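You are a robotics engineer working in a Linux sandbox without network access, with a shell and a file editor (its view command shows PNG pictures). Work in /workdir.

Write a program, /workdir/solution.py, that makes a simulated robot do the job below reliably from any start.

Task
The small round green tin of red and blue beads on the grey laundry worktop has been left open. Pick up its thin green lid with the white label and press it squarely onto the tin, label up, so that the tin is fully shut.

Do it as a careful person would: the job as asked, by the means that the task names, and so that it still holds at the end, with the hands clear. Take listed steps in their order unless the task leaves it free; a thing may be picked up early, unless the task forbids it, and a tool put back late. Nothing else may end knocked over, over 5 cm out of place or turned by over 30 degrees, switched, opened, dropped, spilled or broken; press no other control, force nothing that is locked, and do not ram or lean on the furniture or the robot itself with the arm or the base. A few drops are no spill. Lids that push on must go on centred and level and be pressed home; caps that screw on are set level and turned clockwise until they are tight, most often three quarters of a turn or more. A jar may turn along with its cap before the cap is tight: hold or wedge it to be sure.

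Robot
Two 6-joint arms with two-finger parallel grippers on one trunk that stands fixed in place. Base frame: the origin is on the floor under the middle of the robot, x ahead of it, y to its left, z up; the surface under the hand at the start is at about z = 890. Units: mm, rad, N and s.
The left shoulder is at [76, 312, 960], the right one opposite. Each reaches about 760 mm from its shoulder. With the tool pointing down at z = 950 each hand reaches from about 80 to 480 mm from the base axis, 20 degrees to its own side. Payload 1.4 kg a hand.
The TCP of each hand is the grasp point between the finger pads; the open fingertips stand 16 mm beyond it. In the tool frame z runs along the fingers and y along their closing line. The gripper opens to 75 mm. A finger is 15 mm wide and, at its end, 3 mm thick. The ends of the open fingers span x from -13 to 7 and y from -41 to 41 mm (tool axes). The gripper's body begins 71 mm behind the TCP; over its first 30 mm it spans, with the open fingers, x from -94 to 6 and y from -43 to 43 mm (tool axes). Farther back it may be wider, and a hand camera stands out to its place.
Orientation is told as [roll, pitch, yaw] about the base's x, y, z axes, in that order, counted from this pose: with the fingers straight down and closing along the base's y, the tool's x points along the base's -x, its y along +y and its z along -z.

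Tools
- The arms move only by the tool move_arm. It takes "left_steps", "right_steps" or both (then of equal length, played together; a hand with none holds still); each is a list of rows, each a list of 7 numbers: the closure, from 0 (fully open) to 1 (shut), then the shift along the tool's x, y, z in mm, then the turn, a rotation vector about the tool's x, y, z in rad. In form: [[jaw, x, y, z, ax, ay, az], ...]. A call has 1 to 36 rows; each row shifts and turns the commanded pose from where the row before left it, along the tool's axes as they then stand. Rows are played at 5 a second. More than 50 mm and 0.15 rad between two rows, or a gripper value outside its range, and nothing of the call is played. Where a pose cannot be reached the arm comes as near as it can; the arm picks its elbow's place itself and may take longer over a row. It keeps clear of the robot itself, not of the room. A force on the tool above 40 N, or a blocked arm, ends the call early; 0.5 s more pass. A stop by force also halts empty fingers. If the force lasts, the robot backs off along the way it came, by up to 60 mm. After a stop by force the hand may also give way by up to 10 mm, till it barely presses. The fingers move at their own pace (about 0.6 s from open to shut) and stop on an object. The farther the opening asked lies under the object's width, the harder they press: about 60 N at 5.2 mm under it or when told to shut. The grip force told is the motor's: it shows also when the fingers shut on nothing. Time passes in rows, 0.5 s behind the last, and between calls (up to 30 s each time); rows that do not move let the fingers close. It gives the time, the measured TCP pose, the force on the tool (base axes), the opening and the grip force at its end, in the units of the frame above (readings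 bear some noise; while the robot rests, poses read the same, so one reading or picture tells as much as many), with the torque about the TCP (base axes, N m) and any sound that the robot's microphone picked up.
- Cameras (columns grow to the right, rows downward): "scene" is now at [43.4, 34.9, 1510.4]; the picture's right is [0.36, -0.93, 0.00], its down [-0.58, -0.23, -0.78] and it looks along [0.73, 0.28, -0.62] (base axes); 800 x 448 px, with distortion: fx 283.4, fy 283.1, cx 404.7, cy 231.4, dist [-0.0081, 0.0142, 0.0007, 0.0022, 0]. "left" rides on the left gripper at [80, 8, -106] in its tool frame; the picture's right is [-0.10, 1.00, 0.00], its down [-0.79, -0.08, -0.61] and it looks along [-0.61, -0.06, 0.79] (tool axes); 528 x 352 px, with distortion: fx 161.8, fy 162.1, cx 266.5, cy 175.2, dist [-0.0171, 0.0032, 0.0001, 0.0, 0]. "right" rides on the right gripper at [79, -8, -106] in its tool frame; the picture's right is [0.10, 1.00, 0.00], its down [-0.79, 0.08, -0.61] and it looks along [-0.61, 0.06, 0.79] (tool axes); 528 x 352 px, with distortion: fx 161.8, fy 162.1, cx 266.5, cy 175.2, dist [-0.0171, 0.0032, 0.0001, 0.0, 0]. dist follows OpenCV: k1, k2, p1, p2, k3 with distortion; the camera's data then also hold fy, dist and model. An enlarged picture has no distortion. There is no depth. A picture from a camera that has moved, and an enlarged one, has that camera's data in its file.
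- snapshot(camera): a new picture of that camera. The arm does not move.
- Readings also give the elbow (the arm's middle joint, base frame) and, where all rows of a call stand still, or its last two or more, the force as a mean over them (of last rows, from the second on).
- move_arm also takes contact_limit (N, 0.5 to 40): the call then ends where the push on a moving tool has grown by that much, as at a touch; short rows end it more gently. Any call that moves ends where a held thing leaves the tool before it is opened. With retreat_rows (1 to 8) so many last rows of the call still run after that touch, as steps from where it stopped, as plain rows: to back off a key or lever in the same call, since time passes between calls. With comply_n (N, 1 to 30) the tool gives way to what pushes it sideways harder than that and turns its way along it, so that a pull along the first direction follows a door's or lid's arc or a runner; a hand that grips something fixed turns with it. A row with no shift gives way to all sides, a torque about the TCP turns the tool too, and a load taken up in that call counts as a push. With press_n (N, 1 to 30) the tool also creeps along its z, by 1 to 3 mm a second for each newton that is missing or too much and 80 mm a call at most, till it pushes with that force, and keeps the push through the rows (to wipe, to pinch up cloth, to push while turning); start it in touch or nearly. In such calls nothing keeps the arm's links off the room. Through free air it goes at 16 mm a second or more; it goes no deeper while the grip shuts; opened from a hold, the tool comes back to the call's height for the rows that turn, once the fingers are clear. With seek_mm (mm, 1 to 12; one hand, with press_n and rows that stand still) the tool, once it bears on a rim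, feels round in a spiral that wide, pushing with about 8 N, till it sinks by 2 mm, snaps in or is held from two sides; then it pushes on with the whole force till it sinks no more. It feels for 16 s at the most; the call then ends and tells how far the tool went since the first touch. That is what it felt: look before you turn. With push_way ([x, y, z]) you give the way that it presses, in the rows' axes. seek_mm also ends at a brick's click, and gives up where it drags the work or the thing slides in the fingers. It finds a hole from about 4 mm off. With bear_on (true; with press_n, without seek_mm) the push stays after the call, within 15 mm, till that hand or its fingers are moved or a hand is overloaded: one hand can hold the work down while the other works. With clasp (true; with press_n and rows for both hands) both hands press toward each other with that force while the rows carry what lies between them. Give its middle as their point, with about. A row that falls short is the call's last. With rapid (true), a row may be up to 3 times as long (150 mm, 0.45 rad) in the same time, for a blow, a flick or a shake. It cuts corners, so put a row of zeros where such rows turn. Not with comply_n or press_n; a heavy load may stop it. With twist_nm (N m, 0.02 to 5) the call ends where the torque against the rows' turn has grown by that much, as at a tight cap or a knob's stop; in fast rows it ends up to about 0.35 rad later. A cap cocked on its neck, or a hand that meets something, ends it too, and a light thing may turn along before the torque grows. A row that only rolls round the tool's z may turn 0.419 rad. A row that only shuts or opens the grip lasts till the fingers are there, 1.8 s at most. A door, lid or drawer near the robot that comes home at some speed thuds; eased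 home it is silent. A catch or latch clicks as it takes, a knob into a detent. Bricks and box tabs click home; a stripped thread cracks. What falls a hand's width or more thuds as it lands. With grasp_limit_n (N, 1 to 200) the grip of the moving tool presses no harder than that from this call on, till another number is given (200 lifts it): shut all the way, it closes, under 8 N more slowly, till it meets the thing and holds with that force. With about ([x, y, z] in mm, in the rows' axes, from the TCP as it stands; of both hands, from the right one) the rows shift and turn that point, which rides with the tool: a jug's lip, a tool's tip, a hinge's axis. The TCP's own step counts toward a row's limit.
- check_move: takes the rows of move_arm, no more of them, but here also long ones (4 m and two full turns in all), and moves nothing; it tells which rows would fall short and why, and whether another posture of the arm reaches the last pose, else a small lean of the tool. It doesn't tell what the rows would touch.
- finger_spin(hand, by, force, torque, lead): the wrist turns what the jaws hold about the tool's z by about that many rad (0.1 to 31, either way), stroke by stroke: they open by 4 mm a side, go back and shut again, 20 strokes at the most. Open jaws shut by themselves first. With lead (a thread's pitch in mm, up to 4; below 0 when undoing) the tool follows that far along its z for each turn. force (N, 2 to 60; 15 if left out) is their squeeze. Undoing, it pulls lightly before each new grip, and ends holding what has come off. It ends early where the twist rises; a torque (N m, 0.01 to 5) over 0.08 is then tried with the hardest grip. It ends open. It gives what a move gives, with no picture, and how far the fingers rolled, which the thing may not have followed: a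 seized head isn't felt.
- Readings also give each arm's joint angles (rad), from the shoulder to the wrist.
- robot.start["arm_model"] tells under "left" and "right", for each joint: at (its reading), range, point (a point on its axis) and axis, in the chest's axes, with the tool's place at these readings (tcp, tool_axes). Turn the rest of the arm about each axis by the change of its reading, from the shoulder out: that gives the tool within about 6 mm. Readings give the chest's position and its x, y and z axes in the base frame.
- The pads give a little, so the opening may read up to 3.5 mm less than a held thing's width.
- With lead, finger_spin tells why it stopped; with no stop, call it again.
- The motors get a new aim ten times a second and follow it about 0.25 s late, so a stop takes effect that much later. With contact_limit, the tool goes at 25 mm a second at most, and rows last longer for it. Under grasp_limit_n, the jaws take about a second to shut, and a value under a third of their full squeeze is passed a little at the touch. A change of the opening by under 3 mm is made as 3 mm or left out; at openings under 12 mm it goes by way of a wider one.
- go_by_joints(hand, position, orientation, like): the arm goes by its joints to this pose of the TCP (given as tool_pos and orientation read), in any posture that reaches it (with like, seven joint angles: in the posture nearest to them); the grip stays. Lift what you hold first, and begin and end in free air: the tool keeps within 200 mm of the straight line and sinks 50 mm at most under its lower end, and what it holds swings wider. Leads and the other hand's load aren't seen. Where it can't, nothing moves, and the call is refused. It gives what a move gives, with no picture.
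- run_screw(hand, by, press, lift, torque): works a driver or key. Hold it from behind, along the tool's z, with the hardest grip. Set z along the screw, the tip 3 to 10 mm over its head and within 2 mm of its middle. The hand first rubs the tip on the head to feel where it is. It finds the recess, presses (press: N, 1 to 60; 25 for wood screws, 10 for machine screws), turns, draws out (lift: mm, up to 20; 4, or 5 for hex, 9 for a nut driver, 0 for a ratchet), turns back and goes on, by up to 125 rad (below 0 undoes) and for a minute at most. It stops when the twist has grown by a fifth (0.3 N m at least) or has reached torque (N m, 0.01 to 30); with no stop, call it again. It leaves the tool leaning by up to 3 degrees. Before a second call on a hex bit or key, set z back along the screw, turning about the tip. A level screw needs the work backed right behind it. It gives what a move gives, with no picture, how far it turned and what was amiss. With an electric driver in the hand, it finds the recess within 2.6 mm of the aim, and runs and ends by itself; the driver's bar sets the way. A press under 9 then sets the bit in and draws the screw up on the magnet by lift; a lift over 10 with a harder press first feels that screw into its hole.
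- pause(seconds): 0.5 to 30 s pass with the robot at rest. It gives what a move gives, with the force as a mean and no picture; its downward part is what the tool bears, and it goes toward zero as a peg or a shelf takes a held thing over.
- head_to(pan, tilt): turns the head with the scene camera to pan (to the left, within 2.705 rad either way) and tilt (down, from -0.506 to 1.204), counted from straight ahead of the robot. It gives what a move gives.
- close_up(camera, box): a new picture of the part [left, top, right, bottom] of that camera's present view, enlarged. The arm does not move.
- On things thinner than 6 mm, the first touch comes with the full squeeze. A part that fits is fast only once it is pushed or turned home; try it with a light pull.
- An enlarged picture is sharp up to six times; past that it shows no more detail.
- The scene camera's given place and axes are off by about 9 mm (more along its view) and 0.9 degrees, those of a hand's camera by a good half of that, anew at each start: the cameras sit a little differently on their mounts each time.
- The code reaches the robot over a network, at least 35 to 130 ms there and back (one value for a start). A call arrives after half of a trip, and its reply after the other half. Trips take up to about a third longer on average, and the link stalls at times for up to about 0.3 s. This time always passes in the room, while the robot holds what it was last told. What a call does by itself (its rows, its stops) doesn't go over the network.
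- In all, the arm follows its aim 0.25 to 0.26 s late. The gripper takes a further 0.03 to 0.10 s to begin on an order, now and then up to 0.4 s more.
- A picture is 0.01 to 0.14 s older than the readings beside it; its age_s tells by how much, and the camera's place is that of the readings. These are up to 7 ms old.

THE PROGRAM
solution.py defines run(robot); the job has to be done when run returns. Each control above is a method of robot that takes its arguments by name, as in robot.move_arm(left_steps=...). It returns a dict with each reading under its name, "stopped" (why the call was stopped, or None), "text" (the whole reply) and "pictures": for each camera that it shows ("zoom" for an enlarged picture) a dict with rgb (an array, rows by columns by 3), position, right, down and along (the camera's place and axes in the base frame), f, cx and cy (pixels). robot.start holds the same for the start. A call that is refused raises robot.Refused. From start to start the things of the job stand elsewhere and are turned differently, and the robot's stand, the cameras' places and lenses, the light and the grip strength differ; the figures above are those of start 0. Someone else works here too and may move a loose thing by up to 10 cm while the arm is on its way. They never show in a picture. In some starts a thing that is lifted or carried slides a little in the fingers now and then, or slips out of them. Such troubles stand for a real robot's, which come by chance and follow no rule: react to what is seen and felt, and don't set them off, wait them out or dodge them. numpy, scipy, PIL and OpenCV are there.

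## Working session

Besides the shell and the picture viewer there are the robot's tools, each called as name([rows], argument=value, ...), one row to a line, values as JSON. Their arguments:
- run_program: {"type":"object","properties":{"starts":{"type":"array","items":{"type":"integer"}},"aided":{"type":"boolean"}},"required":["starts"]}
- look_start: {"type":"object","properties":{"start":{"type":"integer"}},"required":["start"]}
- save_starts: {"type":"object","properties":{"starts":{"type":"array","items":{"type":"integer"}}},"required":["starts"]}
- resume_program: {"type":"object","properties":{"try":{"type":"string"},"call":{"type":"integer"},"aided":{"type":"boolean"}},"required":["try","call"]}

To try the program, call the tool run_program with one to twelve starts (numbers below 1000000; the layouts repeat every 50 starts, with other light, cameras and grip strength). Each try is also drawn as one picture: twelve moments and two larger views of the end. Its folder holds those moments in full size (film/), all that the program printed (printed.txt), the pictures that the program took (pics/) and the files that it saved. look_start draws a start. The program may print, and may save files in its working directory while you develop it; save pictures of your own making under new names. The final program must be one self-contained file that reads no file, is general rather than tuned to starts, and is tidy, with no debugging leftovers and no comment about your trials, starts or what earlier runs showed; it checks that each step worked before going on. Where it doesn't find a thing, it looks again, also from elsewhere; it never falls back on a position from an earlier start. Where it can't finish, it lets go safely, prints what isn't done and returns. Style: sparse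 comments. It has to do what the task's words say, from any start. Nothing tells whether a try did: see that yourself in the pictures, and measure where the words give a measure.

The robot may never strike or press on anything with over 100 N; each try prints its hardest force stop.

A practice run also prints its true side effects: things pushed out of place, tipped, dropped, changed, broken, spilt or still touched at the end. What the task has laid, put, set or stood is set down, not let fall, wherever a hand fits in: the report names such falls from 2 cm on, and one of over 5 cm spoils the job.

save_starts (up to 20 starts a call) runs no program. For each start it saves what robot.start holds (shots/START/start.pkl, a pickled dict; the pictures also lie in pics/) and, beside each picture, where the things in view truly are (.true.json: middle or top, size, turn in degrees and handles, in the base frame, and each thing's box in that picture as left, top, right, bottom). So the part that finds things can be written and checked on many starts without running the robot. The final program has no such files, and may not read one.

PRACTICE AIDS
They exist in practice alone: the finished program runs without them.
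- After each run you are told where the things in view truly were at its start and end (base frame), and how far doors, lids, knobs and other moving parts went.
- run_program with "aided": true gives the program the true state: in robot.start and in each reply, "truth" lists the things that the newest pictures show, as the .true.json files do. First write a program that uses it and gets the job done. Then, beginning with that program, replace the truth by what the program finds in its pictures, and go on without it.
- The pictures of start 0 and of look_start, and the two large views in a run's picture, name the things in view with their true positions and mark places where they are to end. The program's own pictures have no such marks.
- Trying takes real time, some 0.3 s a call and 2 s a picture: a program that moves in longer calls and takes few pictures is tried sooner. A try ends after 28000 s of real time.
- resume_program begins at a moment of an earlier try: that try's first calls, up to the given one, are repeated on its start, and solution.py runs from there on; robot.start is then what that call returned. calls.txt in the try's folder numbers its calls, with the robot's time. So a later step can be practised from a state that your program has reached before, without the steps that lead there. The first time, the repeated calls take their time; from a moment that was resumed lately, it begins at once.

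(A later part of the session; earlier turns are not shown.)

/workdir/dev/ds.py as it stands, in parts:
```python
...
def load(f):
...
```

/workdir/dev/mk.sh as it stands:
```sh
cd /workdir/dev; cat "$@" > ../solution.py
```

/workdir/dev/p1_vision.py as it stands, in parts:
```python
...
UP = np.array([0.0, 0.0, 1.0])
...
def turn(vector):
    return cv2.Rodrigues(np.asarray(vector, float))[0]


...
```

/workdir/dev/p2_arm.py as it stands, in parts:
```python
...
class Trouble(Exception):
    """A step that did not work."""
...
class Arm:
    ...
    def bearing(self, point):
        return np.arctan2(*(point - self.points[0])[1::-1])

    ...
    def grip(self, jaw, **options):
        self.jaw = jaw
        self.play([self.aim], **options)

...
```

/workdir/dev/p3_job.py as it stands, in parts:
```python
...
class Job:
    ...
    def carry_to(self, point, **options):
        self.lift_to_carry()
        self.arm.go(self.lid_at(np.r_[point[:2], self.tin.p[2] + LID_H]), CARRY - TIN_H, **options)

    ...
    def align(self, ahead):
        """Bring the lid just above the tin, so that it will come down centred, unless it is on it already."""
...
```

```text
                                                                                                                                                                                                                                                                                                                                                                                                                                                                                                                                                                                                                                                                                                                                                                                                                                                                                                                                                                                                                                                                                                                                                                                                                                                                   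                                                                                                                                                                                                                                                                                                                                                                                                                                                                                                                                                                                                                                                                                                                                                                                                                                                                                                                                                                                                                                                                                                                                                                                                                                                                               .

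start 52: the program ran to its end; ended at 100 s after 81 calls; force stops 0; side effects: none; picture: runs/032_start52/film.png
truly, at the start (base frame, mm): small notions tin middle [575.0, -15.0, 899.0], turned -105.0 degrees; washing machine power button middle [354.0, -250.0, 760.0], slid to -0.0 (shut 0.0, open 2.0); washing machine start button middle [354.0, -355.0, 760.0], slid to -0.0 (shut 0.0, open 2.0); washing machine program dial middle [346.0, -95.0, 776.0], turned to -0.0 degrees (shut 0.0, open 315.0); washing machine soap drawer middle [437.0, 86.0, 770.0], slid to 0.0 (shut 0.0, open 200.0); thimble middle [567.0, -200.0, 900.0], turned 90.0 degrees; sock middle [597.0, 395.0, 895.0], its own corners (two of the hem, then the upper outer ends) [[749.0, 513.0, 899.0], [547.0, 470.0, 892.0], [482.0, 232.0, 893.0], [561.0, 218.0, 894.0]], the middle of its top edge [626.0, 438.0, 892.0], 100% lying open; notions tin lid middle [520.0, 70.0, 892.0], turned 90.0 degrees
truly, at the end (base frame, mm): small notions tin middle [573.0, -15.0, 899.0], turned -105.0 degrees; washing machine soap drawer middle [437.0, 86.0, 770.0], slid to 0.0 (shut 0.0, open 200.0); thimble middle [567.0, -200.0, 900.0], turned 90.0 degrees; washing machine start button middle [354.0, -355.0, 760.0], slid to -0.0 (shut 0.0, open 2.0); sock middle [597.0, 395.0, 895.0], its own corners (two of the hem, then the upper outer ends) [[749.0, 513.0, 899.0], [547.0, 470.0, 892.0], [482.0, 232.0, 893.0], [561.0, 218.0, 894.0]], the middle of its top edge [626.0, 438.0, 892.0], 100% lying open; washing machine power button middle [354.0, -250.0, 760.0], slid to -0.0 (shut 0.0, open 2.0); washing machine program dial middle [346.0, -95.0, 776.0], turned to -0.0 degrees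 (shut 0.0, open 315.0); notions tin lid middle [573.0, -15.0, 911.0], turned 78.0 degrees
truly, parts that move: washing machine power button slides from 0 (shut) to 2 (open) mm: -0 at the start, -0 to -0 on the way, -0 at the end; washing machine start button slides from 0 (shut) to 2 (open) mm: -0 at the start, -0 to -0 on the way, -0 at the end; washing machine program dial turns from 0 (shut) to 315 (open) degrees: -0 at the start, -0 to -0 on the way, -0 at the end; washing machine soap drawer slides from 0 (shut) to 200 (open) mm: 0 at the start, 0 to 0 on the way, 0 at the end; washer water valve turns from 0 (shut) to 90 (open) degrees: 0 at the start, 0 to 0 on the way, 0 at the end
4
The lid has snapped home and the tin is shut.
                                                                                                                                                                                                                                                                                                                                                                                                                                                                                                                                                                                                                                                                                                                                                                                                                                                                                                                                                                                                                                                                                                                                                                                                                                                                                                                                                                                                                                                                                                                                                                                                                                                                                                                 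                                                                                                                                                                                                                                                                                                                                                                                                                                                                                                                                                                                                                                                                                                                                                                                                                                 .

start 53: the program ran to its end; ended at 66 s after 53 calls; force stops 0; side effects: none; picture: runs/032_start53/film.png
truly, at the start (base frame, mm): small notions tin middle [454.0, -51.0, 899.0], turned -153.0 degrees; thimble middle [517.0, -200.0, 900.0], turned 90.0 degrees; sock middle [547.0, 395.0, 895.0], its own corners (two of the hem, then the upper outer ends) [[699.0, 513.0, 899.0], [497.0, 470.0, 892.0], [432.0, 232.0, 893.0], [511.0, 218.0, 894.0]], the middle of its top edge [576.0, 438.0, 892.0], 100% lying open; notions tin lid middle [470.0, 70.0, 892.0], turned 90.0 degrees; washing machine power button middle [304.0, -250.0, 760.0], slid to -0.0 (shut 0.0, open 2.0); washing machine start button middle [304.0, -355.0, 760.0], slid to -0.0 (shut 0.0, open 2.0); laundry capsule middle [795.0, -183.0, 898.0], turned 151.0 degrees; washing machine soap drawer middle [387.0, 86.0, 770.0], slid to 0.0 (shut 0.0, open 200.0); laundry capsule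 middle [793.0, -122.0, 899.0], turned 131.0 degrees; washing machine program dial middle [296.0, -95.0, 776.0], turned to -0.0 degrees (shut 0.0, open 315.0); laundry capsule middle [800.0, -57.0, 898.0], turned 111.0 degrees; laundry capsule middle [793.0, 0.0, 899.0], turned 90.0 degrees
truly, at the end (base frame, mm): small notions tin middle [454.0, -51.0, 899.0], turned -153.0 degrees; thimble middle [517.0, -200.0, 900.0], turned 90.0 degrees; sock middle [547.0, 395.0, 895.0], its own corners (two of the hem, then the upper outer ends) [[699.0, 513.0, 899.0], [497.0, 470.0, 892.0], [432.0, 232.0, 893.0], [511.0, 218.0, 894.0]], the middle of its top edge [576.0, 438.0, 892.0], 100% lying open; washing machine start button middle [304.0, -355.0, 760.0], slid to -0.0 (shut 0.0, open 2.0); washing machine power button middle [304.0, -250.0, 760.0], slid to -0.0 (shut 0.0, open 2.0); notions tin lid middle [454.0, -51.0, 911.0], turned 82.0 degrees; washing machine soap drawer middle [387.0, 86.0, 770.0], slid to 0.0 (shut 0.0, open 200.0); washing machine program dial middle [296.0, -95.0, 776.0], turned to -0.0 degrees (shut 0.0, open 315.0)
truly, parts that move: washing machine power button slides from 0 (shut) to 2 (open) mm: -0 at the start, -0 to -0 on the way, -0 at the end; washing machine start button slides from 0 (shut) to 2 (open) mm: -0 at the start, -0 to -0 on the way, -0 at the end; washing machine soap drawer slides from 0 (shut) to 200 (open) mm: 0 at the start, 0 to 0 on the way, 0 at the end; washing machine program dial turns from 0 (shut) to 315 (open) degrees: -0 at the start, -0 to -0 on the way, -0 at the end; washer water valve turns from 0 (shut) to 90 (open) degrees: 0 at the start, 0 to 0 on the way, 0 at the end
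3
The lid has snapped home and the tin is shut.
                                                                                                                                                                                                                                                                                                                                                                                                                                                                                                                                                                                                                                                                                                                                                                                                                                                                                                                                                                                                                                                                                                                                                                                                                                                                                                                                                                                                                                                                                                                                                                                                                                                                                                                                                                                                                                                                                                                                                                                                                                                                                                                                                                                                                                                                                                                                                                                                                                                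                                                                                                  .

start 54: the program ran to its end; ended at 75 s after 61 calls; force stops 0; side effects: none; picture: runs/032_start54/film.png
truly, at the start (base frame, mm): small notions tin middle [628.0, 6.0, 899.0], turned 97.0 degrees; thimble middle [517.0, -200.0, 900.0], turned 90.0 degrees; washing machine power button middle [304.0, -250.0, 760.0], slid to -0.0 (shut 0.0, open 2.0); washing machine start button middle [304.0, -355.0, 760.0], slid to -0.0 (shut 0.0, open 2.0); sock middle [547.0, 395.0, 895.0], its own corners (two of the hem, then the upper outer ends) [[699.0, 513.0, 899.0], [497.0, 470.0, 892.0], [432.0, 232.0, 893.0], [511.0, 218.0, 894.0]], the middle of its top edge [576.0, 438.0, 892.0], 100% lying open; laundry capsule middle [795.0, -183.0, 898.0], turned 151.0 degrees; laundry capsule middle [793.0, -122.0, 899.0], turned 131.0 degrees; washing machine program dial middle [296.0, -95.0, 776.0], turned to -0.0 degrees (shut 0.0, open 315.0); notions tin lid middle [470.0, 70.0, 892.0], turned 90.0 degrees; laundry capsule middle [800.0, -57.0, 898.0], turned 111.0 degrees; laundry capsule middle [793.0, 0.0, 899.0], turned 90.0 degrees
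truly, at the end (base frame, mm): small notions tin middle [632.0, 7.0, 899.0], turned 98.0 degrees; thimble middle [517.0, -200.0, 900.0], turned 90.0 degrees; washing machine start button middle [304.0, -355.0, 760.0], slid to -0.0 (shut 0.0, open 2.0); washing machine power button middle [304.0, -250.0, 760.0], slid to -0.0 (shut 0.0, open 2.0); sock middle [547.0, 395.0, 895.0], its own corners (two of the hem, then the upper outer ends) [[699.0, 513.0, 899.0], [497.0, 470.0, 892.0], [432.0, 232.0, 893.0], [511.0, 218.0, 894.0]], the middle of its top edge [576.0, 438.0, 892.0], 100% lying open; washing machine program dial middle [296.0, -95.0, 776.0], turned to -0.0 degrees (shut 0.0, open 315.0)
truly, parts that move: washing machine power button slides from 0 (shut) to 2 (open) mm: -0 at the start, -0 to -0 on the way, -0 at the end; washing machine start button slides from 0 (shut) to 2 (open) mm: -0 at the start, -0 to -0 on the way, -0 at the end; washing machine program dial turns from 0 (shut) to 315 (open) degrees: -0 at the start, -0 to -0 on the way, -0 at the end; washing machine soap drawer slides from 0 (shut) to 200 (open) mm: 0 at the start, 0 to 0 on the way, 0 at the end; washer water valve turns from 0 (shut) to 90 (open) degrees: 0 at the start, 0 to 0 on the way, 0 at the end
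9
The lid has snapped home and the tin is shut.
                                                                                                                                                                                                                                                                                                                                                                                                                                                                                                                                                                                                                                                                                                                                                                                                                                                                                                                                                                                                                                                                                                                                                                                                                                                                                                                                                                                                                                                                                                                                                                                                                                                                                                                                                                                                                                                                                                                                                                                                                                                                                                                                                                                                                                                                                                                                                                                                                                                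                                                                                                  .

start 55: the program ran to its end; ended at 69 s after 64 calls; force stops 0; side effects: none; picture: runs/032_start55/film.png
truly, at the start (base frame, mm): small notions tin middle [616.0, -20.0, 899.0], turned 5.0 degrees; thimble middle [517.0, -200.0, 900.0], turned 90.0 degrees; sock middle [547.0, 395.0, 895.0], its own corners (two of the hem, then the upper outer ends) [[699.0, 513.0, 899.0], [497.0, 470.0, 892.0], [432.0, 232.0, 893.0], [511.0, 218.0, 894.0]], the middle of its top edge [576.0, 438.0, 892.0], 100% lying open; washing machine power button middle [304.0, -250.0, 760.0], slid to -0.0 (shut 0.0, open 2.0); washing machine start button middle [304.0, -355.0, 760.0], slid to -0.0 (shut 0.0, open 2.0); laundry capsule middle [795.0, -183.0, 898.0], turned 151.0 degrees; laundry capsule middle [793.0, -122.0, 899.0], turned 131.0 degrees; washing machine program dial middle [296.0, -95.0, 776.0], turned to -0.0 degrees (shut 0.0, open 315.0); notions tin lid middle [470.0, 70.0, 892.0], turned 90.0 degrees; laundry capsule middle [800.0, -57.0, 898.0], turned 111.0 degrees; laundry capsule middle [793.0, 0.0, 899.0], turned 90.0 degrees
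truly, at the end (base frame, mm): small notions tin middle [617.0, -19.0, 899.0], turned 6.0 degrees; thimble middle [517.0, -200.0, 900.0], turned 90.0 degrees; washing machine start button middle [304.0, -355.0, 760.0], slid to -0.0 (shut 0.0, open 2.0); washing machine power button middle [304.0, -250.0, 760.0], slid to -0.0 (shut 0.0, open 2.0); sock middle [547.0, 395.0, 895.0], its own corners (two of the hem, then the upper outer ends) [[699.0, 513.0, 899.0], [497.0, 470.0, 892.0], [432.0, 232.0, 893.0], [511.0, 218.0, 894.0]], the middle of its top edge [576.0, 438.0, 892.0], 100% lying open; washing machine program dial middle [296.0, -95.0, 776.0], turned to -0.0 degrees (shut 0.0, open 315.0); notions tin lid middle [617.0, -19.0, 911.0], turned 75.0 degrees
truly, parts that move: washing machine power button slides from 0 (shut) to 2 (open) mm: -0 at the start, -0 to -0 on the way, -0 at the end; washing machine start button slides from 0 (shut) to 2 (open) mm: -0 at the start, -0 to -0 on the way, -0 at the end; washing machine program dial turns from 0 (shut) to 315 (open) degrees: -0 at the start, -0 to -0 on the way, -0 at the end; washing machine soap drawer slides from 0 (shut) to 200 (open) mm: 0 at the start, 0 to 0 on the way, 0 at the end; washer water valve turns from 0 (shut) to 90 (open) degrees: 0 at the start, 0 to 0 on the way, 0 at the end
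1
The lid has snapped home and the tin is shut.
                                                                                                                                                                                                                                                                                                                                                                                                                                                                                                                                                                                                                                                                                                                                                                                                                                                                                                                                                                                                                                                                                                                                                                                                                                                                                                                                                                                                                                                                                                                                                                                                                                                                                                                                                                                                                                                                                                                                                                                                                                                                                                                                                                                                                                                                                                                                                                                                                                                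                                                                                                  .

start 56: the program ran to its end; ended at 71 s after 59 calls; force stops 0; side effects: none; picture: runs/032_start56/film.png
truly, at the start (base frame, mm): small notions tin middle [649.0, 17.0, 899.0], turned 102.0 degrees; washing machine power button middle [354.0, -300.0, 760.0], slid to -0.0 (shut 0.0, open 2.0); washing machine start button middle [354.0, -405.0, 760.0], slid to -0.0 (shut 0.0, open 2.0); washing machine program dial middle [346.0, -145.0, 776.0], turned to -0.0 degrees (shut 0.0, open 315.0); thimble middle [567.0, -250.0, 900.0], turned 90.0 degrees; sock middle [597.0, 345.0, 895.0], its own corners (two of the hem, then the upper outer ends) [[749.0, 463.0, 899.0], [547.0, 420.0, 892.0], [482.0, 182.0, 893.0], [561.0, 168.0, 894.0]], the middle of its top edge [626.0, 388.0, 892.0], 100% lying open; washing machine soap drawer middle [437.0, 36.0, 770.0], slid to 0.0 (shut 0.0, open 200.0); notions tin lid middle [520.0, 20.0, 892.0], turned 90.0 degrees; right laundry door middle [377.0, 425.0, 476.0], turned to 0.0 degrees (shut 0.0, open 90.0)
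truly, at the end (base frame, mm): small notions tin middle [648.0, 18.0, 899.0], turned 102.0 degrees; washing machine power button middle [354.0, -300.0, 760.0], slid to -0.0 (shut 0.0, open 2.0); washing machine start button middle [354.0, -405.0, 760.0], slid to -0.0 (shut 0.0, open 2.0); washing machine program dial middle [346.0, -145.0, 776.0], turned to -0.0 degrees (shut 0.0, open 315.0); thimble middle [567.0, -250.0, 900.0], turned 90.0 degrees; sock middle [597.0, 345.0, 895.0], its own corners (two of the hem, then the upper outer ends) [[749.0, 463.0, 899.0], [547.0, 420.0, 892.0], [482.0, 182.0, 893.0], [561.0, 168.0, 894.0]], the middle of its top edge [626.0, 388.0, 892.0], 100% lying open; washing machine soap drawer middle [437.0, 36.0, 770.0], slid to 0.0 (shut 0.0, open 200.0); notions tin lid middle [648.0, 18.0, 911.0], turned 96.0 degrees
truly, parts that move: washing machine power button slides from 0 (shut) to 2 (open) mm: -0 at the start, -0 to -0 on the way, -0 at the end; washing machine start button slides from 0 (shut) to 2 (open) mm: -0 at the start, -0 to -0 on the way, -0 at the end; washing machine program dial turns from 0 (shut) to 315 (open) degrees: -0 at the start, -0 to -0 on the way, -0 at the end; washing machine soap drawer slides from 0 (shut) to 200 (open) mm: 0 at the start, 0 to 0 on the way, 0 at the end; right laundry door turns from 0 (shut) to 90 (open) degrees: 0 at the start, 0 to 0 on the way, 0 at the end; washer water valve turns from 0 (shut) to 90 (open) degrees: 0 at the start, 0 to 0 on the way, 0 at the end
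6
The lid has snapped home and the tin is shut.
                                                                                                                                                                                                                                                                                                                                                                                                                                                                                                                                                                                                                                                                                                                                                                                                                                                                                                                                                                                                                                                                                                                                                                                                                                                                                                                                                                                                                                                                                                                                                                                                                                                                                                                                                                                                                                                                                                                                                                                                                                                                                                                                                                                                                                                                                                                                                                                                                                                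                                                                                                  .

start 57: the program ran to its end; ended at 66 s after 56 calls; force stops 0; side effects: none; picture: runs/032_start57/film.png
truly, at the start (base frame, mm): small notions tin middle [596.0, -185.0, 899.0], turned 3.0 degrees; thimble middle [517.0, -250.0, 900.0], turned 90.0 degrees; sock middle [547.0, 345.0, 895.0], its own corners (two of the hem, then the upper outer ends) [[699.0, 463.0, 899.0], [497.0, 420.0, 892.0], [432.0, 182.0, 893.0], [511.0, 168.0, 894.0]], the middle of its top edge [576.0, 388.0, 892.0], 100% lying open; washing machine power button middle [304.0, -300.0, 760.0], slid to -0.0 (shut 0.0, open 2.0); laundry capsule middle [795.0, -233.0, 898.0], turned 151.0 degrees; notions tin lid middle [470.0, 20.0, 892.0], turned 90.0 degrees; laundry capsule middle [793.0, -172.0, 899.0], turned 131.0 degrees; washing machine program dial middle [296.0, -145.0, 776.0], turned to -0.0 degrees (shut 0.0, open 315.0); washing machine soap drawer middle [387.0, 36.0, 770.0], slid to 0.0 (shut 0.0, open 200.0); laundry capsule middle [800.0, -107.0, 898.0], turned 111.0 degrees; laundry capsule middle [793.0, -50.0, 899.0], turned 90.0 degrees
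truly, at the end (base frame, mm): small notions tin middle [596.0, -186.0, 899.0], turned 3.0 degrees; thimble middle [517.0, -250.0, 900.0], turned 90.0 degrees; sock middle [547.0, 345.0, 895.0], its own corners (two of the hem, then the upper outer ends) [[699.0, 463.0, 899.0], [497.0, 420.0, 892.0], [432.0, 182.0, 893.0], [511.0, 168.0, 894.0]], the middle of its top edge [576.0, 388.0, 892.0], 100% lying open; washing machine power button middle [304.0, -300.0, 760.0], slid to -0.0 (shut 0.0, open 2.0); washing machine start button middle [304.0, -405.0, 760.0], slid to -0.0 (shut 0.0, open 2.0); notions tin lid middle [596.0, -186.0, 911.0], turned 63.0 degrees; washing machine program dial middle [296.0, -145.0, 776.0], turned to -0.0 degrees (shut 0.0, open 315.0); washing machine soap drawer middle [387.0, 36.0, 770.0], slid to 0.0 (shut 0.0, open 200.0)
truly, parts that move: washing machine power button slides from 0 (shut) to 2 (open) mm: -0 at the start, -0 to -0 on the way, -0 at the end; washing machine program dial turns from 0 (shut) to 315 (open) degrees: -0 at the start, -0 to -0 on the way, -0 at the end; washing machine soap drawer slides from 0 (shut) to 200 (open) mm: 0 at the start, 0 to 0 on the way, 0 at the end; washing machine start button slides from 0 (shut) to 2 (open) mm: -0 at the start, -0 to -0 on the way, -0 at the end; washer water valve turns from 0 (shut) to 90 (open) degrees: 0 at the start, 0 to 0 on the way, 0 at the end
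9
The lid has snapped home and the tin is shut.
                                                                                                                                                                                                                                                                                                                                                                                                                                                                                                                                                                                                                                                                                                                                                                                                                                                                                                                                                                                                                                                                                                                                                                                                                                                                                                                                                                                                                                                                                                                                                                                                                                                                                                                                                                                                                                                                                                                                                                                                                                                                                                                                                                                                                                                                                                                                                                                                                                                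                                                                                                  .

start 58: the program ran to its end; ended at 71 s after 61 calls; force stops 0; side effects: none; picture: runs/032_start58/film.png
truly, at the start (base frame, mm): small notions tin middle [604.0, 41.0, 899.0], turned 58.0 degrees; washing machine start button middle [354.0, -355.0, 760.0], slid to -0.0 (shut 0.0, open 2.0); washing machine power button middle [354.0, -250.0, 760.0], slid to -0.0 (shut 0.0, open 2.0); washing machine program dial middle [346.0, -95.0, 776.0], turned to -0.0 degrees (shut 0.0, open 315.0); washing machine soap drawer middle [437.0, 86.0, 770.0], slid to 0.0 (shut 0.0, open 200.0); thimble middle [567.0, -200.0, 900.0], turned 90.0 degrees; sock middle [597.0, 395.0, 895.0], its own corners (two of the hem, then the upper outer ends) [[749.0, 513.0, 899.0], [547.0, 470.0, 892.0], [482.0, 232.0, 893.0], [561.0, 218.0, 894.0]], the middle of its top edge [626.0, 438.0, 892.0], 100% lying open; notions tin lid middle [520.0, 70.0, 892.0], turned 90.0 degrees
truly, at the end (base frame, mm): small notions tin middle [605.0, 43.0, 899.0], turned 58.0 degrees; washing machine power button middle [354.0, -250.0, 760.0], slid to -0.0 (shut 0.0, open 2.0); washing machine start button middle [354.0, -355.0, 760.0], slid to -0.0 (shut 0.0, open 2.0); washing machine program dial middle [346.0, -95.0, 776.0], turned to -0.0 degrees (shut 0.0, open 315.0); thimble middle [567.0, -200.0, 900.0], turned 90.0 degrees; sock middle [597.0, 395.0, 895.0], its own corners (two of the hem, then the upper outer ends) [[749.0, 513.0, 899.0], [547.0, 470.0, 892.0], [482.0, 232.0, 893.0], [561.0, 218.0, 894.0]], the middle of its top edge [626.0, 438.0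, 892.0], 100% lying open; washing machine soap drawer middle [437.0, 86.0, 770.0], slid to 0.0 (shut 0.0, open 200.0); notions tin lid middle [605.0, 43.0, 911.0], turned 91.0 degrees
truly, parts that move: washing machine start button slides from 0 (shut) to 2 (open) mm: -0 at the start, -0 to -0 on the way, -0 at the end; washing machine power button slides from 0 (shut) to 2 (open) mm: -0 at the start, -0 to -0 on the way, -0 at the end; washing machine program dial turns from 0 (shut) to 315 (open) degrees: -0 at the start, -0 to -0 on the way, -0 at the end; washing machine soap drawer slides from 0 (shut) to 200 (open) mm: 0 at the start, 0 to 0 on the way, 0 at the end; washer water valve turns from 0 (shut) to 90 (open) degrees: 0 at the start, 0 to 0 on the way, 0 at the end
9
The lid has snapped home and the tin is shut.
                                                                                                                                                                                                                                                                                                                                                                                                                                                                                                                                                                                                                                                                                                                                                                                                                                                                                                                                                                                                                                                                                                                                                                                                                                                                                                                                                                                                                                                                                                                                                                                                                   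                                                                                                                                                                                                                                                                                                                                                                                                                                                                                                                                                                                                                                                                                                                                                                                                                                                                                                                               .
```

```bash
cd /workdir/dev; cat brief.sh; cat > x11.py <<'E'

_put_on = Job.put_on
DROPS = {}
def put_on(self):
    if getattr(self, "dropped", False):
        return _put_on(self)
    self.dropped = True
    arm = self.arm
    self.carry_to(self.tin.p)
    self.align(0)
    key = int(round(self.tin.p[0] * 7 + self.tin.p[1] * 3))
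    import os
    k = len(glob_runs())
    off = OFFS[k % len(OFFS)]
    print("DROP", k, off)
    self.carry_to(self.tin.p + turn(UP * arm.bearing(self.tin.p)) @ (*off, 0), within=2)
    arm.grip(0.0)
    raise Trouble("test drop")
OFFS = [(0,0), (5,3), (-8,0), (0,12), (18,0), (-20,10), (0,30), (-35,0), (35, 20), (0,-45), (-52,0), (0,-62)]
def glob_runs():
    return []
Job.put_on = put_on
E
python - <<'E'
import pickle,numpy as np
for s in range(12):
    d=pickle.load(open(f'/workdir/shots/{s}/start.pkl','rb'))
    print(s,d['left_tool_pos'],d['right_tool_pos'],d['pictures']['scene']['f'], d['pictures']['scene']['cx'])
E
```

```text
for d in /workdir/runs/$1_start*; do f=$d/printed.txt; echo "$(basename $d) plan[$(grep '  plan' $f | awk '{printf "%s %s%s ", $2,$3,$4}')] hov $(grep -c hover $f) down $(grep -c 'down tip' $f) land[$(grep landed $f | sed 's/.*landed //; s/ TRUE.*//' | tr '\n' ' ')] press[$(grep '  press' $f | awk '{printf "%s ", $2}')] $(grep 'seated?' $f | tail -1 | cut -c12-60)"; grep 'Starting\|While\|Not done\|not seen\|no tips\|Error\|on already\|   #\|drawn' $f | grep -v 'heard: snap' | cut -c1-140; done
0 [236.6, 462.6, 1034.5] [492.6, -298.8, 1035.0] 283.4 404.7
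1 [237.0, 463.1, 1034.8] [496.2, -299.5, 1035.4] 349.8 404.7
2 [306.1, 300.1, 885.2] [308.2, -299.5, 884.7] 283.6 404.7
3 [306.5, 298.7, 1030.6] [498.1, -299.8, 1036.3] 299.3 404.7
4 [236.9, 459.0, 1033.5] [496.4, -299.1, 1035.5] 373.0 404.7
5 [236.6, 463.6, 1034.8] [492.1, -302.4, 1033.3] 290.5 404.7
6 [307.0, 299.8, 884.1] [305.1, -299.5, 883.9] 380.2 404.7
7 [306.4, 302.3, 1027.7] [497.6, -299.0, 1034.9] 293.0 404.7
8 [306.2, 300.6, 885.0] [306.5, -302.8, 884.5] 361.4 404.7
9 [305.7, 302.3, 1033.0] [496.7, -299.8, 1035.5] 374.8 404.7
10 [317.1, 300.0, 1033.0] [496.8, -301.6, 1035.6] 347.7 404.7
11 [307.6, 298.0, 1033.6] [496.8, -300.5, 1036.0] 314.8 404.7
```

```bash
cd /workdir/dev; cat > x11.py <<'E'

_put_on = Job.put_on
OFFS = {283.4:(0,0), 349.8:(5,3), 283.6:(-8,0), 299.3:(0,12), 373.0:(18,0), 290.5:(-20,10), 380.2:(0,30), 293.0:(-35,0), 361.4:(35, 20), 374.8:(0,-45), 347.7:(-52,0), 314.8:(0,-62)}
def put_on(self):
    if getattr(self, "dropped", False):
        return _put_on(self)
    self.dropped = True
    arm = self.arm
    self.carry_to(self.tin.p)
    self.align(0)
    off = OFFS[self.link.robot.start["pictures"]["scene"]["f"]]
    print("DROP", off)
    self.carry_to(self.tin.p + turn(UP * arm.bearing(self.tin.p)) @ (*off, 0), within=2)
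    arm.grip(0.0)
    raise Trouble("test drop")
Job.put_on = put_on
E
sh mk.sh p1_vision.py p2_arm.py p3_job.py x11.py
```

```text
(no output)
```

run_program(starts=[0,1,2,3,4,5,6,7,8,9,10,11], aided=true)

```text
start 0: the program ran to its end; ended at 112 s after 123 calls; force stops 0; side effects: none; picture: runs/033_start0/film.png
truly, at the start (base frame, mm): small notions tin middle [566.0, 90.0, 899.0], turned 16.0 degrees; thimble middle [517.0, -200.0, 900.0], turned 90.0 degrees; sock middle [547.0, 395.0, 895.0], its own corners (two of the hem, then the upper outer ends) [[699.0, 513.0, 899.0], [497.0, 470.0, 892.0], [432.0, 232.0, 893.0], [511.0, 218.0, 894.0]], the middle of its top edge [576.0, 438.0, 892.0], 100% lying open; laundry capsule middle [795.0, -183.0, 898.0], turned 151.0 degrees; laundry capsule middle [793.0, -122.0, 899.0], turned 131.0 degrees; washing machine program dial middle [296.0, -95.0, 776.0], turned to -0.0 degrees (shut 0.0, open 315.0); notions tin lid middle [470.0, 70.0, 892.0], turned 90.0 degrees; laundry capsule middle [800.0, -57.0, 898.0], turned 111.0 degrees; laundry capsule middle [793.0, 0.0, 899.0], turned 90.0 degrees
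truly, at the end (base frame, mm): small notions tin middle [563.0, 92.0, 899.0], turned 16.0 degrees; sock middle [547.0, 395.0, 895.0], its own corners (two of the hem, then the upper outer ends) [[699.0, 513.0, 899.0], [497.0, 470.0, 892.0], [432.0, 232.0, 893.0], [511.0, 218.0, 894.0]], the middle of its top edge [576.0, 438.0, 892.0], 100% lying open; thimble middle [517.0, -200.0, 900.0], turned 90.0 degrees; notions tin lid middle [563.0, 92.0, 911.0], turned 96.0 degrees; washing machine program dial middle [296.0, -95.0, 776.0], turned to -0.0 degrees (shut 0.0, open 315.0); washing machine soap drawer middle [387.0, 86.0, 770.0], slid to 0.0 (shut 0.0, open 200.0)
truly, parts that move: washing machine program dial turns from 0 (shut) to 315 (open) degrees: -0 at the start, -0 to -0 on the way, -0 at the end; washing machine power button slides from 0 (shut) to 2 (open) mm: -0 at the start, -0 to -0 on the way, -0 at the end; washing machine start button slides from 0 (shut) to 2 (open) mm: -0 at the start, -0 to -0 on the way, -0 at the end; washing machine soap drawer slides from 0 (shut) to 200 (open) mm: 0 at the start, 0 to 0 on the way, 0 at the end; washer water valve turns from 0 (shut) to 90 (open) degrees: 0 at the start, 0 to 0 on the way, 0 at the end
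1
The lid has snapped home and the tin is shut.
                                                                                                                                                                                                                                                                                                                                                                                                                                                                                                                                                                                                                                                                                                                                                                                                                                                                                                                                                                                                                                                                                                                                                                                                                                                                                                                                                                                                                                                                                                                                                                                                                                                                                                                                                                                                                                                                                                                                                                                                                                                                                                                                                                                                                                                                                                                                                                                                                                                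                                                                                                  .

start 1: the program ran to its end; ended at 123 s after 116 calls; force stops 0; side effects: none; picture: runs/033_start1/film.png
truly, at the start (base frame, mm): small notions tin middle [479.0, -98.0, 899.0], turned -101.0 degrees; thimble middle [517.0, -200.0, 900.0], turned 90.0 degrees; sock middle [547.0, 395.0, 895.0], its own corners (two of the hem, then the upper outer ends) [[699.0, 513.0, 899.0], [497.0, 470.0, 892.0], [432.0, 232.0, 893.0], [511.0, 218.0, 894.0]], the middle of its top edge [576.0, 438.0, 892.0], 100% lying open; washing machine power button middle [304.0, -250.0, 760.0], slid to -0.0 (shut 0.0, open 2.0); washing machine start button middle [304.0, -355.0, 760.0], slid to -0.0 (shut 0.0, open 2.0); laundry capsule middle [795.0, -183.0, 898.0], turned 151.0 degrees; laundry capsule middle [793.0, -122.0, 899.0], turned 131.0 degrees; washing machine program dial middle [296.0, -95.0, 776.0], turned to -0.0 degrees (shut 0.0, open 315.0); notions tin lid middle [470.0, 70.0, 892.0], turned 90.0 degrees; laundry capsule middle [800.0, -57.0, 898.0], turned 111.0 degrees; laundry capsule middle [793.0, 0.0, 899.0], turned 90.0 degrees
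truly, at the end (base frame, mm): small notions tin middle [478.0, -97.0, 899.0], turned -101.0 degrees; sock middle [547.0, 395.0, 895.0], its own corners (two of the hem, then the upper outer ends) [[699.0, 513.0, 899.0], [497.0, 470.0, 892.0], [432.0, 232.0, 893.0], [511.0, 218.0, 894.0]], the middle of its top edge [576.0, 438.0, 892.0], 100% lying open; thimble middle [517.0, -200.0, 900.0], turned 90.0 degrees; notions tin lid middle [478.0, -97.0, 911.0], turned 75.0 degrees; washing machine start button middle [304.0, -355.0, 760.0], slid to -0.0 (shut 0.0, open 2.0); washing machine power button middle [304.0, -250.0, 760.0], slid to -0.0 (shut 0.0, open 2.0); washing machine program dial middle [296.0, -95.0, 776.0], turned to -0.0 degrees (shut 0.0, open 315.0); washing machine soap drawer middle [387.0, 86.0, 770.0], slid to 0.0 (shut 0.0, open 200.0)
truly, parts that move: washing machine power button slides from 0 (shut) to 2 (open) mm: -0 at the start, -0 to -0 on the way, -0 at the end; washing machine start button slides from 0 (shut) to 2 (open) mm: -0 at the start, -0 to -0 on the way, -0 at the end; washing machine program dial turns from 0 (shut) to 315 (open) degrees: -0 at the start, -0 to -0 on the way, -0 at the end; washing machine soap drawer slides from 0 (shut) to 200 (open) mm: 0 at the start, 0 to 0 on the way, 0 at the end; washer water valve turns from 0 (shut) to 90 (open) degrees: 0 at the start, 0 to 0 on the way, 0 at the end
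6
The lid has snapped home and the tin is shut.
                                                                                                                                                                                                                                                                                                                                                                                                                                                                                                                                                                                                                                                                                                                                                                                                                                                                                                                                                                                                                                                                                                                                                                                                                                                                                                                                                                                                                                                                                                                                                                                                                                                                                                                                                                                                                                                                                                                                                                                                                                                                                                                                                                                                                                                                                                                                                                                                                                                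                                                                                                  .

start 2: the program ran to its end; ended at 147 s after 144 calls; force stops 0; side effects: none; picture: runs/033_start2/film.png
truly, at the start (base frame, mm): small notions tin middle [575.0, -15.0, 899.0], turned -105.0 degrees; washing machine power button middle [354.0, -250.0, 760.0], slid to -0.0 (shut 0.0, open 2.0); washing machine start button middle [354.0, -355.0, 760.0], slid to -0.0 (shut 0.0, open 2.0); washing machine program dial middle [346.0, -95.0, 776.0], turned to -0.0 degrees (shut 0.0, open 315.0); washing machine soap drawer middle [437.0, 86.0, 770.0], slid to 0.0 (shut 0.0, open 200.0); thimble middle [567.0, -200.0, 900.0], turned 90.0 degrees; sock middle [597.0, 395.0, 895.0], its own corners (two of the hem, then the upper outer ends) [[749.0, 513.0, 899.0], [547.0, 470.0, 892.0], [482.0, 232.0, 893.0], [561.0, 218.0, 894.0]], the middle of its top edge [626.0, 438.0, 892.0], 100% lying open; notions tin lid middle [520.0, 70.0, 892.0], turned 90.0 degrees
truly, at the end (base frame, mm): small notions tin middle [576.0, -16.0, 899.0], turned -105.0 degrees; sock middle [597.0, 395.0, 895.0], its own corners (two of the hem, then the upper outer ends) [[749.0, 513.0, 899.0], [547.0, 470.0, 892.0], [482.0, 232.0, 893.0], [561.0, 218.0, 894.0]], the middle of its top edge [626.0, 438.0, 892.0], 100% lying open; thimble middle [567.0, -200.0, 900.0], turned 90.0 degrees; washing machine start button middle [354.0, -355.0, 760.0], slid to -0.0 (shut 0.0, open 2.0); washing machine power button middle [354.0, -250.0, 760.0], slid to -0.0 (shut 0.0, open 2.0); washing machine program dial middle [346.0, -95.0, 776.0], turned to -0.0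 degrees (shut 0.0, open 315.0); washing machine soap drawer middle [437.0, 86.0, 770.0], slid to 0.0 (shut 0.0, open 200.0); notions tin lid middle [576.0, -16.0, 911.0], turned 78.0 degrees
truly, parts that move: washing machine power button slides from 0 (shut) to 2 (open) mm: -0 at the start, -0 to -0 on the way, -0 at the end; washing machine start button slides from 0 (shut) to 2 (open) mm: -0 at the start, -0 to -0 on the way, -0 at the end; washing machine program dial turns from 0 (shut) to 315 (open) degrees: -0 at the start, -0 to -0 on the way, -0 at the end; washing machine soap drawer slides from 0 (shut) to 200 (open) mm: 0 at the start, 0 to 0 on the way, 0 at the end; washer water valve turns from 0 (shut) to 90 (open) degrees: 0 at the start, 0 to 0 on the way, 0 at the end
9
The lid has snapped home and the tin is shut.
                                                                                                                                                                                                                                                                                                                                                                                                                                                                                                                                                                                                                                                                                                                                                                                                                                                                                                                                                                                                                                                                                                                                                                                                                                                                                                                                                                                                                                                                                                                                                                                                            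                                                                                                                                                                                                                                                                                                                                                                                                                                                                                                                                                                                                                                                                                                                                                                                                                                                                                                                                      .

start 3: the program ran to its end; ended at 121 s after 127 calls; force stops 0; side effects: none; picture: runs/033_start3/film.png
truly, at the start (base frame, mm): small notions tin middle [454.0, -51.0, 899.0], turned -153.0 degrees; thimble middle [517.0, -200.0, 900.0], turned 90.0 degrees; sock middle [547.0, 395.0, 895.0], its own corners (two of the hem, then the upper outer ends) [[699.0, 513.0, 899.0], [497.0, 470.0, 892.0], [432.0, 232.0, 893.0], [511.0, 218.0, 894.0]], the middle of its top edge [576.0, 438.0, 892.0], 100% lying open; notions tin lid middle [470.0, 70.0, 892.0], turned 90.0 degrees; washing machine power button middle [304.0, -250.0, 760.0], slid to -0.0 (shut 0.0, open 2.0); washing machine start button middle [304.0, -355.0, 760.0], slid to -0.0 (shut 0.0, open 2.0); washing machine soap drawer middle [387.0, 86.0, 770.0], slid to 0.0 (shut 0.0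, open 200.0); laundry capsule middle [795.0, -183.0, 898.0], turned 151.0 degrees; laundry capsule middle [793.0, -122.0, 899.0], turned 131.0 degrees; washing machine program dial middle [296.0, -95.0, 776.0], turned to -0.0 degrees (shut 0.0, open 315.0); laundry capsule middle [800.0, -57.0, 898.0], turned 111.0 degrees; laundry capsule middle [793.0, 0.0, 899.0], turned 90.0 degrees
truly, at the end (base frame, mm): small notions tin middle [453.0, -51.0, 899.0], turned -153.0 degrees; sock middle [547.0, 395.0, 895.0], its own corners (two of the hem, then the upper outer ends) [[699.0, 513.0, 899.0], [497.0, 470.0, 892.0], [432.0, 232.0, 893.0], [511.0, 218.0, 894.0]], the middle of its top edge [576.0, 438.0, 892.0], 100% lying open; thimble middle [517.0, -200.0, 900.0], turned 90.0 degrees; washing machine start button middle [304.0, -355.0, 760.0], slid to -0.0 (shut 0.0, open 2.0); washing machine power button middle [304.0, -250.0, 760.0], slid to -0.0 (shut 0.0, open 2.0); notions tin lid middle [453.0, -51.0, 911.0], turned 80.0 degrees; washing machine program dial middle [296.0, -95.0, 776.0], turned to -0.0 degrees (shut 0.0, open 315.0); washing machine soap drawer middle [387.0, 86.0, 770.0], slid to 0.0 (shut 0.0, open 200.0)
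truly, parts that move: washing machine power button slides from 0 (shut) to 2 (open) mm: -0 at the start, -0 to -0 on the way, -0 at the end; washing machine start button slides from 0 (shut) to 2 (open) mm: -0 at the start, -0 to -0 on the way, -0 at the end; washing machine soap drawer slides from 0 (shut) to 200 (open) mm: 0 at the start, 0 to 0 on the way, 0 at the end; washing machine program dial turns from 0 (shut) to 315 (open) degrees: -0 at the start, -0 to -0 on the way, -0 at the end; washer water valve turns from 0 (shut) to 90 (open) degrees: 0 at the start, 0 to 0 on the way, 0 at the end
2
The lid has snapped home and the tin is shut.
                                                                                                                                                                                                                                                                                                                                                                                                                                                                                                                                                                                                                                                                                                                                                                                                                                                                                                                                                                                                                                                                                                                                                                                                                                                                                                                                                                                                                                                                                                                                                                                                                                                                                                                                                                                                            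                                                                                                                                                                                                                                                                                                                                                                                                                                                                                                                                                                                                                                                                                                                                      .

start 4: the program ran to its end; ended at 228 s after 213 calls; force stops 0; side effects: none; picture: runs/033_start4/film.png
truly, at the start (base frame, mm): small notions tin middle [628.0, 6.0, 899.0], turned 97.0 degrees; thimble middle [517.0, -200.0, 900.0], turned 90.0 degrees; sock middle [547.0, 395.0, 895.0], its own corners (two of the hem, then the upper outer ends) [[699.0, 513.0, 899.0], [497.0, 470.0, 892.0], [432.0, 232.0, 893.0], [511.0, 218.0, 894.0]], the middle of its top edge [576.0, 438.0, 892.0], 100% lying open; laundry capsule middle [795.0, -183.0, 898.0], turned 151.0 degrees; laundry capsule middle [793.0, -122.0, 899.0], turned 131.0 degrees; washing machine program dial middle [296.0, -95.0, 776.0], turned to -0.0 degrees (shut 0.0, open 315.0); notions tin lid middle [470.0, 70.0, 892.0], turned 90.0 degrees; laundry capsule middle [800.0, -57.0, 898.0], turned 111.0 degrees; laundry capsule middle [793.0, 0.0, 899.0], turned 90.0 degrees
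truly, at the end (base frame, mm): small notions tin middle [628.0, 6.0, 899.0], turned 97.0 degrees; sock middle [547.0, 395.0, 895.0], its own corners (two of the hem, then the upper outer ends) [[699.0, 513.0, 899.0], [497.0, 470.0, 892.0], [432.0, 232.0, 893.0], [511.0, 218.0, 894.0]], the middle of its top edge [576.0, 438.0, 892.0], 100% lying open; thimble middle [517.0, -200.0, 900.0], turned 90.0 degrees; washing machine start button middle [304.0, -355.0, 760.0], slid to -0.0 (shut 0.0, open 2.0); washing machine power button middle [304.0, -250.0, 760.0], slid to -0.0 (shut 0.0, open 2.0); washing machine program dial middle [296.0, -95.0, 776.0], turned to -0.0 degrees (shut 0.0, open 315.0); washing machine soap drawer middle [387.0, 86.0, 770.0], slid to 0.0 (shut 0.0, open 200.0)
truly, parts that move: washing machine program dial turns from 0 (shut) to 315 (open) degrees: -0 at the start, -0 to -0 on the way, -0 at the end; washing machine power button slides from 0 (shut) to 2 (open) mm: -0 at the start, -0 to -0 on the way, -0 at the end; washing machine start button slides from 0 (shut) to 2 (open) mm: -0 at the start, -0 to -0 on the way, -0 at the end; washing machine soap drawer slides from 0 (shut) to 200 (open) mm: 0 at the start, 0 to 0 on the way, 0 at the end; washer water valve turns from 0 (shut) to 90 (open) degrees: 0 at the start, 0 to 0 on the way, 0 at the end
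: the lid could not be pressed home on the tin.
                                                                                                                                                                                                                                                                                                                                                                                                                                                                                                                                                                                                                                                                                                                                                                                                                                                                                                                                                                                                                                                                                                                                                                                                                                                                                                                                                                                                                                                                                                                                                                                                                                                                                                                                                                                                                                                                                                                                                                                                                                                                                                                                                                                                                                                                                                                                                                                                                                                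                                                                                                  .

start 5: the program ran to its end; ended at 130 s after 116 calls; force stops 0; side effects: none; picture: runs/033_start5/film.png
truly, at the start (base frame, mm): small notions tin middle [616.0, -20.0, 899.0], turned 5.0 degrees; thimble middle [517.0, -200.0, 900.0], turned 90.0 degrees; sock middle [547.0, 395.0, 895.0], its own corners (two of the hem, then the upper outer ends) [[699.0, 513.0, 899.0], [497.0, 470.0, 892.0], [432.0, 232.0, 893.0], [511.0, 218.0, 894.0]], the middle of its top edge [576.0, 438.0, 892.0], 100% lying open; laundry capsule middle [795.0, -183.0, 898.0], turned 151.0 degrees; laundry capsule middle [793.0, -122.0, 899.0], turned 131.0 degrees; washing machine program dial middle [296.0, -95.0, 776.0], turned to -0.0 degrees (shut 0.0, open 315.0); notions tin lid middle [470.0, 70.0, 892.0], turned 90.0 degrees; laundry capsule middle [800.0, -57.0, 898.0], turned 111.0 degrees
truly, at the end (base frame, mm): small notions tin middle [616.0, -19.0, 899.0], turned 5.0 degrees; thimble middle [517.0, -200.0, 900.0], turned 90.0 degrees; washing machine start button middle [304.0, -355.0, 760.0], slid to -0.0 (shut 0.0, open 2.0); washing machine power button middle [304.0, -250.0, 760.0], slid to -0.0 (shut 0.0, open 2.0); sock middle [547.0, 395.0, 895.0], its own corners (two of the hem, then the upper outer ends) [[699.0, 513.0, 899.0], [497.0, 470.0, 892.0], [432.0, 232.0, 893.0], [511.0, 218.0, 894.0]], the middle of its top edge [576.0, 438.0, 892.0], 100% lying open; washing machine program dial middle [296.0, -95.0, 776.0], turned to -0.0 degrees (shut 0.0, open 315.0); notions tin lid middle [616.0, -19.0, 911.0], turned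 79.0 degrees
truly, parts that move: washing machine program dial turns from 0 (shut) to 315 (open) degrees: -0 at the start, -0 to -0 on the way, -0 at the end; washing machine start button slides from 0 (shut) to 2 (open) mm: -0 at the start, -0 to -0 on the way, -0 at the end; washing machine power button slides from 0 (shut) to 2 (open) mm: -0 at the start, -0 to -0 on the way, -0 at the end; washing machine soap drawer slides from 0 (shut) to 200 (open) mm: 0 at the start, 0 to 0 on the way, 0 at the end; washer water valve turns from 0 (shut) to 90 (open) degrees: 0 at the start, 0 to 0 on the way, 0 at the end
1
The lid has snapped home and the tin is shut.
                                                                                                                                                                                                                                                                                                                                                                                                                                                                                                                                                                                                                                                                                                                                                                                                                                                                                                                                                                                                                                                                                                                                                                                                                                                                                                                                                                                                                                                                                                                                                                                                                                                                                                                                                                                              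                                                                                                                                                                                                                                                                                                                                                                                                                                                                                                                                                                                                                                                                                                                                                    .

start 6: the program ran to its end; ended at 196 s after 184 calls; force stops 0; side effects: none; picture: runs/033_start6/film.png
truly, at the start (base frame, mm): small notions tin middle [649.0, 17.0, 899.0], turned 102.0 degrees; washing machine power button middle [354.0, -300.0, 760.0], slid to -0.0 (shut 0.0, open 2.0); washing machine start button middle [354.0, -405.0, 760.0], slid to -0.0 (shut 0.0, open 2.0); washing machine program dial middle [346.0, -145.0, 776.0], turned to -0.0 degrees (shut 0.0, open 315.0); thimble middle [567.0, -250.0, 900.0], turned 90.0 degrees; sock middle [597.0, 345.0, 895.0], its own corners (two of the hem, then the upper outer ends) [[749.0, 463.0, 899.0], [547.0, 420.0, 892.0], [482.0, 182.0, 893.0], [561.0, 168.0, 894.0]], the middle of its top edge [626.0, 388.0, 892.0], 100% lying open; washing machine soap drawer middle [437.0, 36.0, 770.0], slid to 0.0 (shut 0.0, open 200.0); notions tin lid middle [520.0, 20.0, 892.0], turned 90.0 degrees; right laundry door middle [377.0, 425.0, 476.0], turned to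 0.0 degrees (shut 0.0, open 90.0)
truly, at the end (base frame, mm): small notions tin middle [649.0, 17.0, 899.0], turned 102.0 degrees; washing machine power button middle [354.0, -300.0, 760.0], slid to -0.0 (shut 0.0, open 2.0); washing machine start button middle [354.0, -405.0, 760.0], slid to -0.0 (shut 0.0, open 2.0); washing machine program dial middle [346.0, -145.0, 776.0], turned to -0.0 degrees (shut 0.0, open 315.0); thimble middle [567.0, -250.0, 900.0], turned 90.0 degrees; sock middle [597.0, 345.0, 895.0], its own corners (two of the hem, then the upper outer ends) [[749.0, 463.0, 899.0], [547.0, 420.0, 892.0], [482.0, 182.0, 893.0], [561.0, 168.0, 894.0]], the middle of its top edge [626.0, 388.0, 892.0], 100% lying open; washing machine soap drawer middle [437.0, 36.0, 770.0], slid to 0.0 (shut 0.0, open 200.0); notions tin lid middle [682.0, 55.0, 903.0], turned 99.0 degrees
truly, parts that move: washing machine power button slides from 0 (shut) to 2 (open) mm: -0 at the start, -0 to -0 on the way, -0 at the end; washing machine start button slides from 0 (shut) to 2 (open) mm: -0 at the start, -0 to -0 on the way, -0 at the end; washing machine program dial turns from 0 (shut) to 315 (open) degrees: -0 at the start, -0 to -0 on the way, -0 at the end; washing machine soap drawer slides from 0 (shut) to 200 (open) mm: 0 at the start, 0 to 0 on the way, 0 at the end; right laundry door turns from 0 (shut) to 90 (open) degrees: 0 at the start, 0 to 0 on the way, 0 at the end; washer water valve turns from 0 (shut) to 90 (open) degrees: 0 at the start, 0 to 0 on the way, 0 at the end
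: the lid could not be pressed home on the tin.
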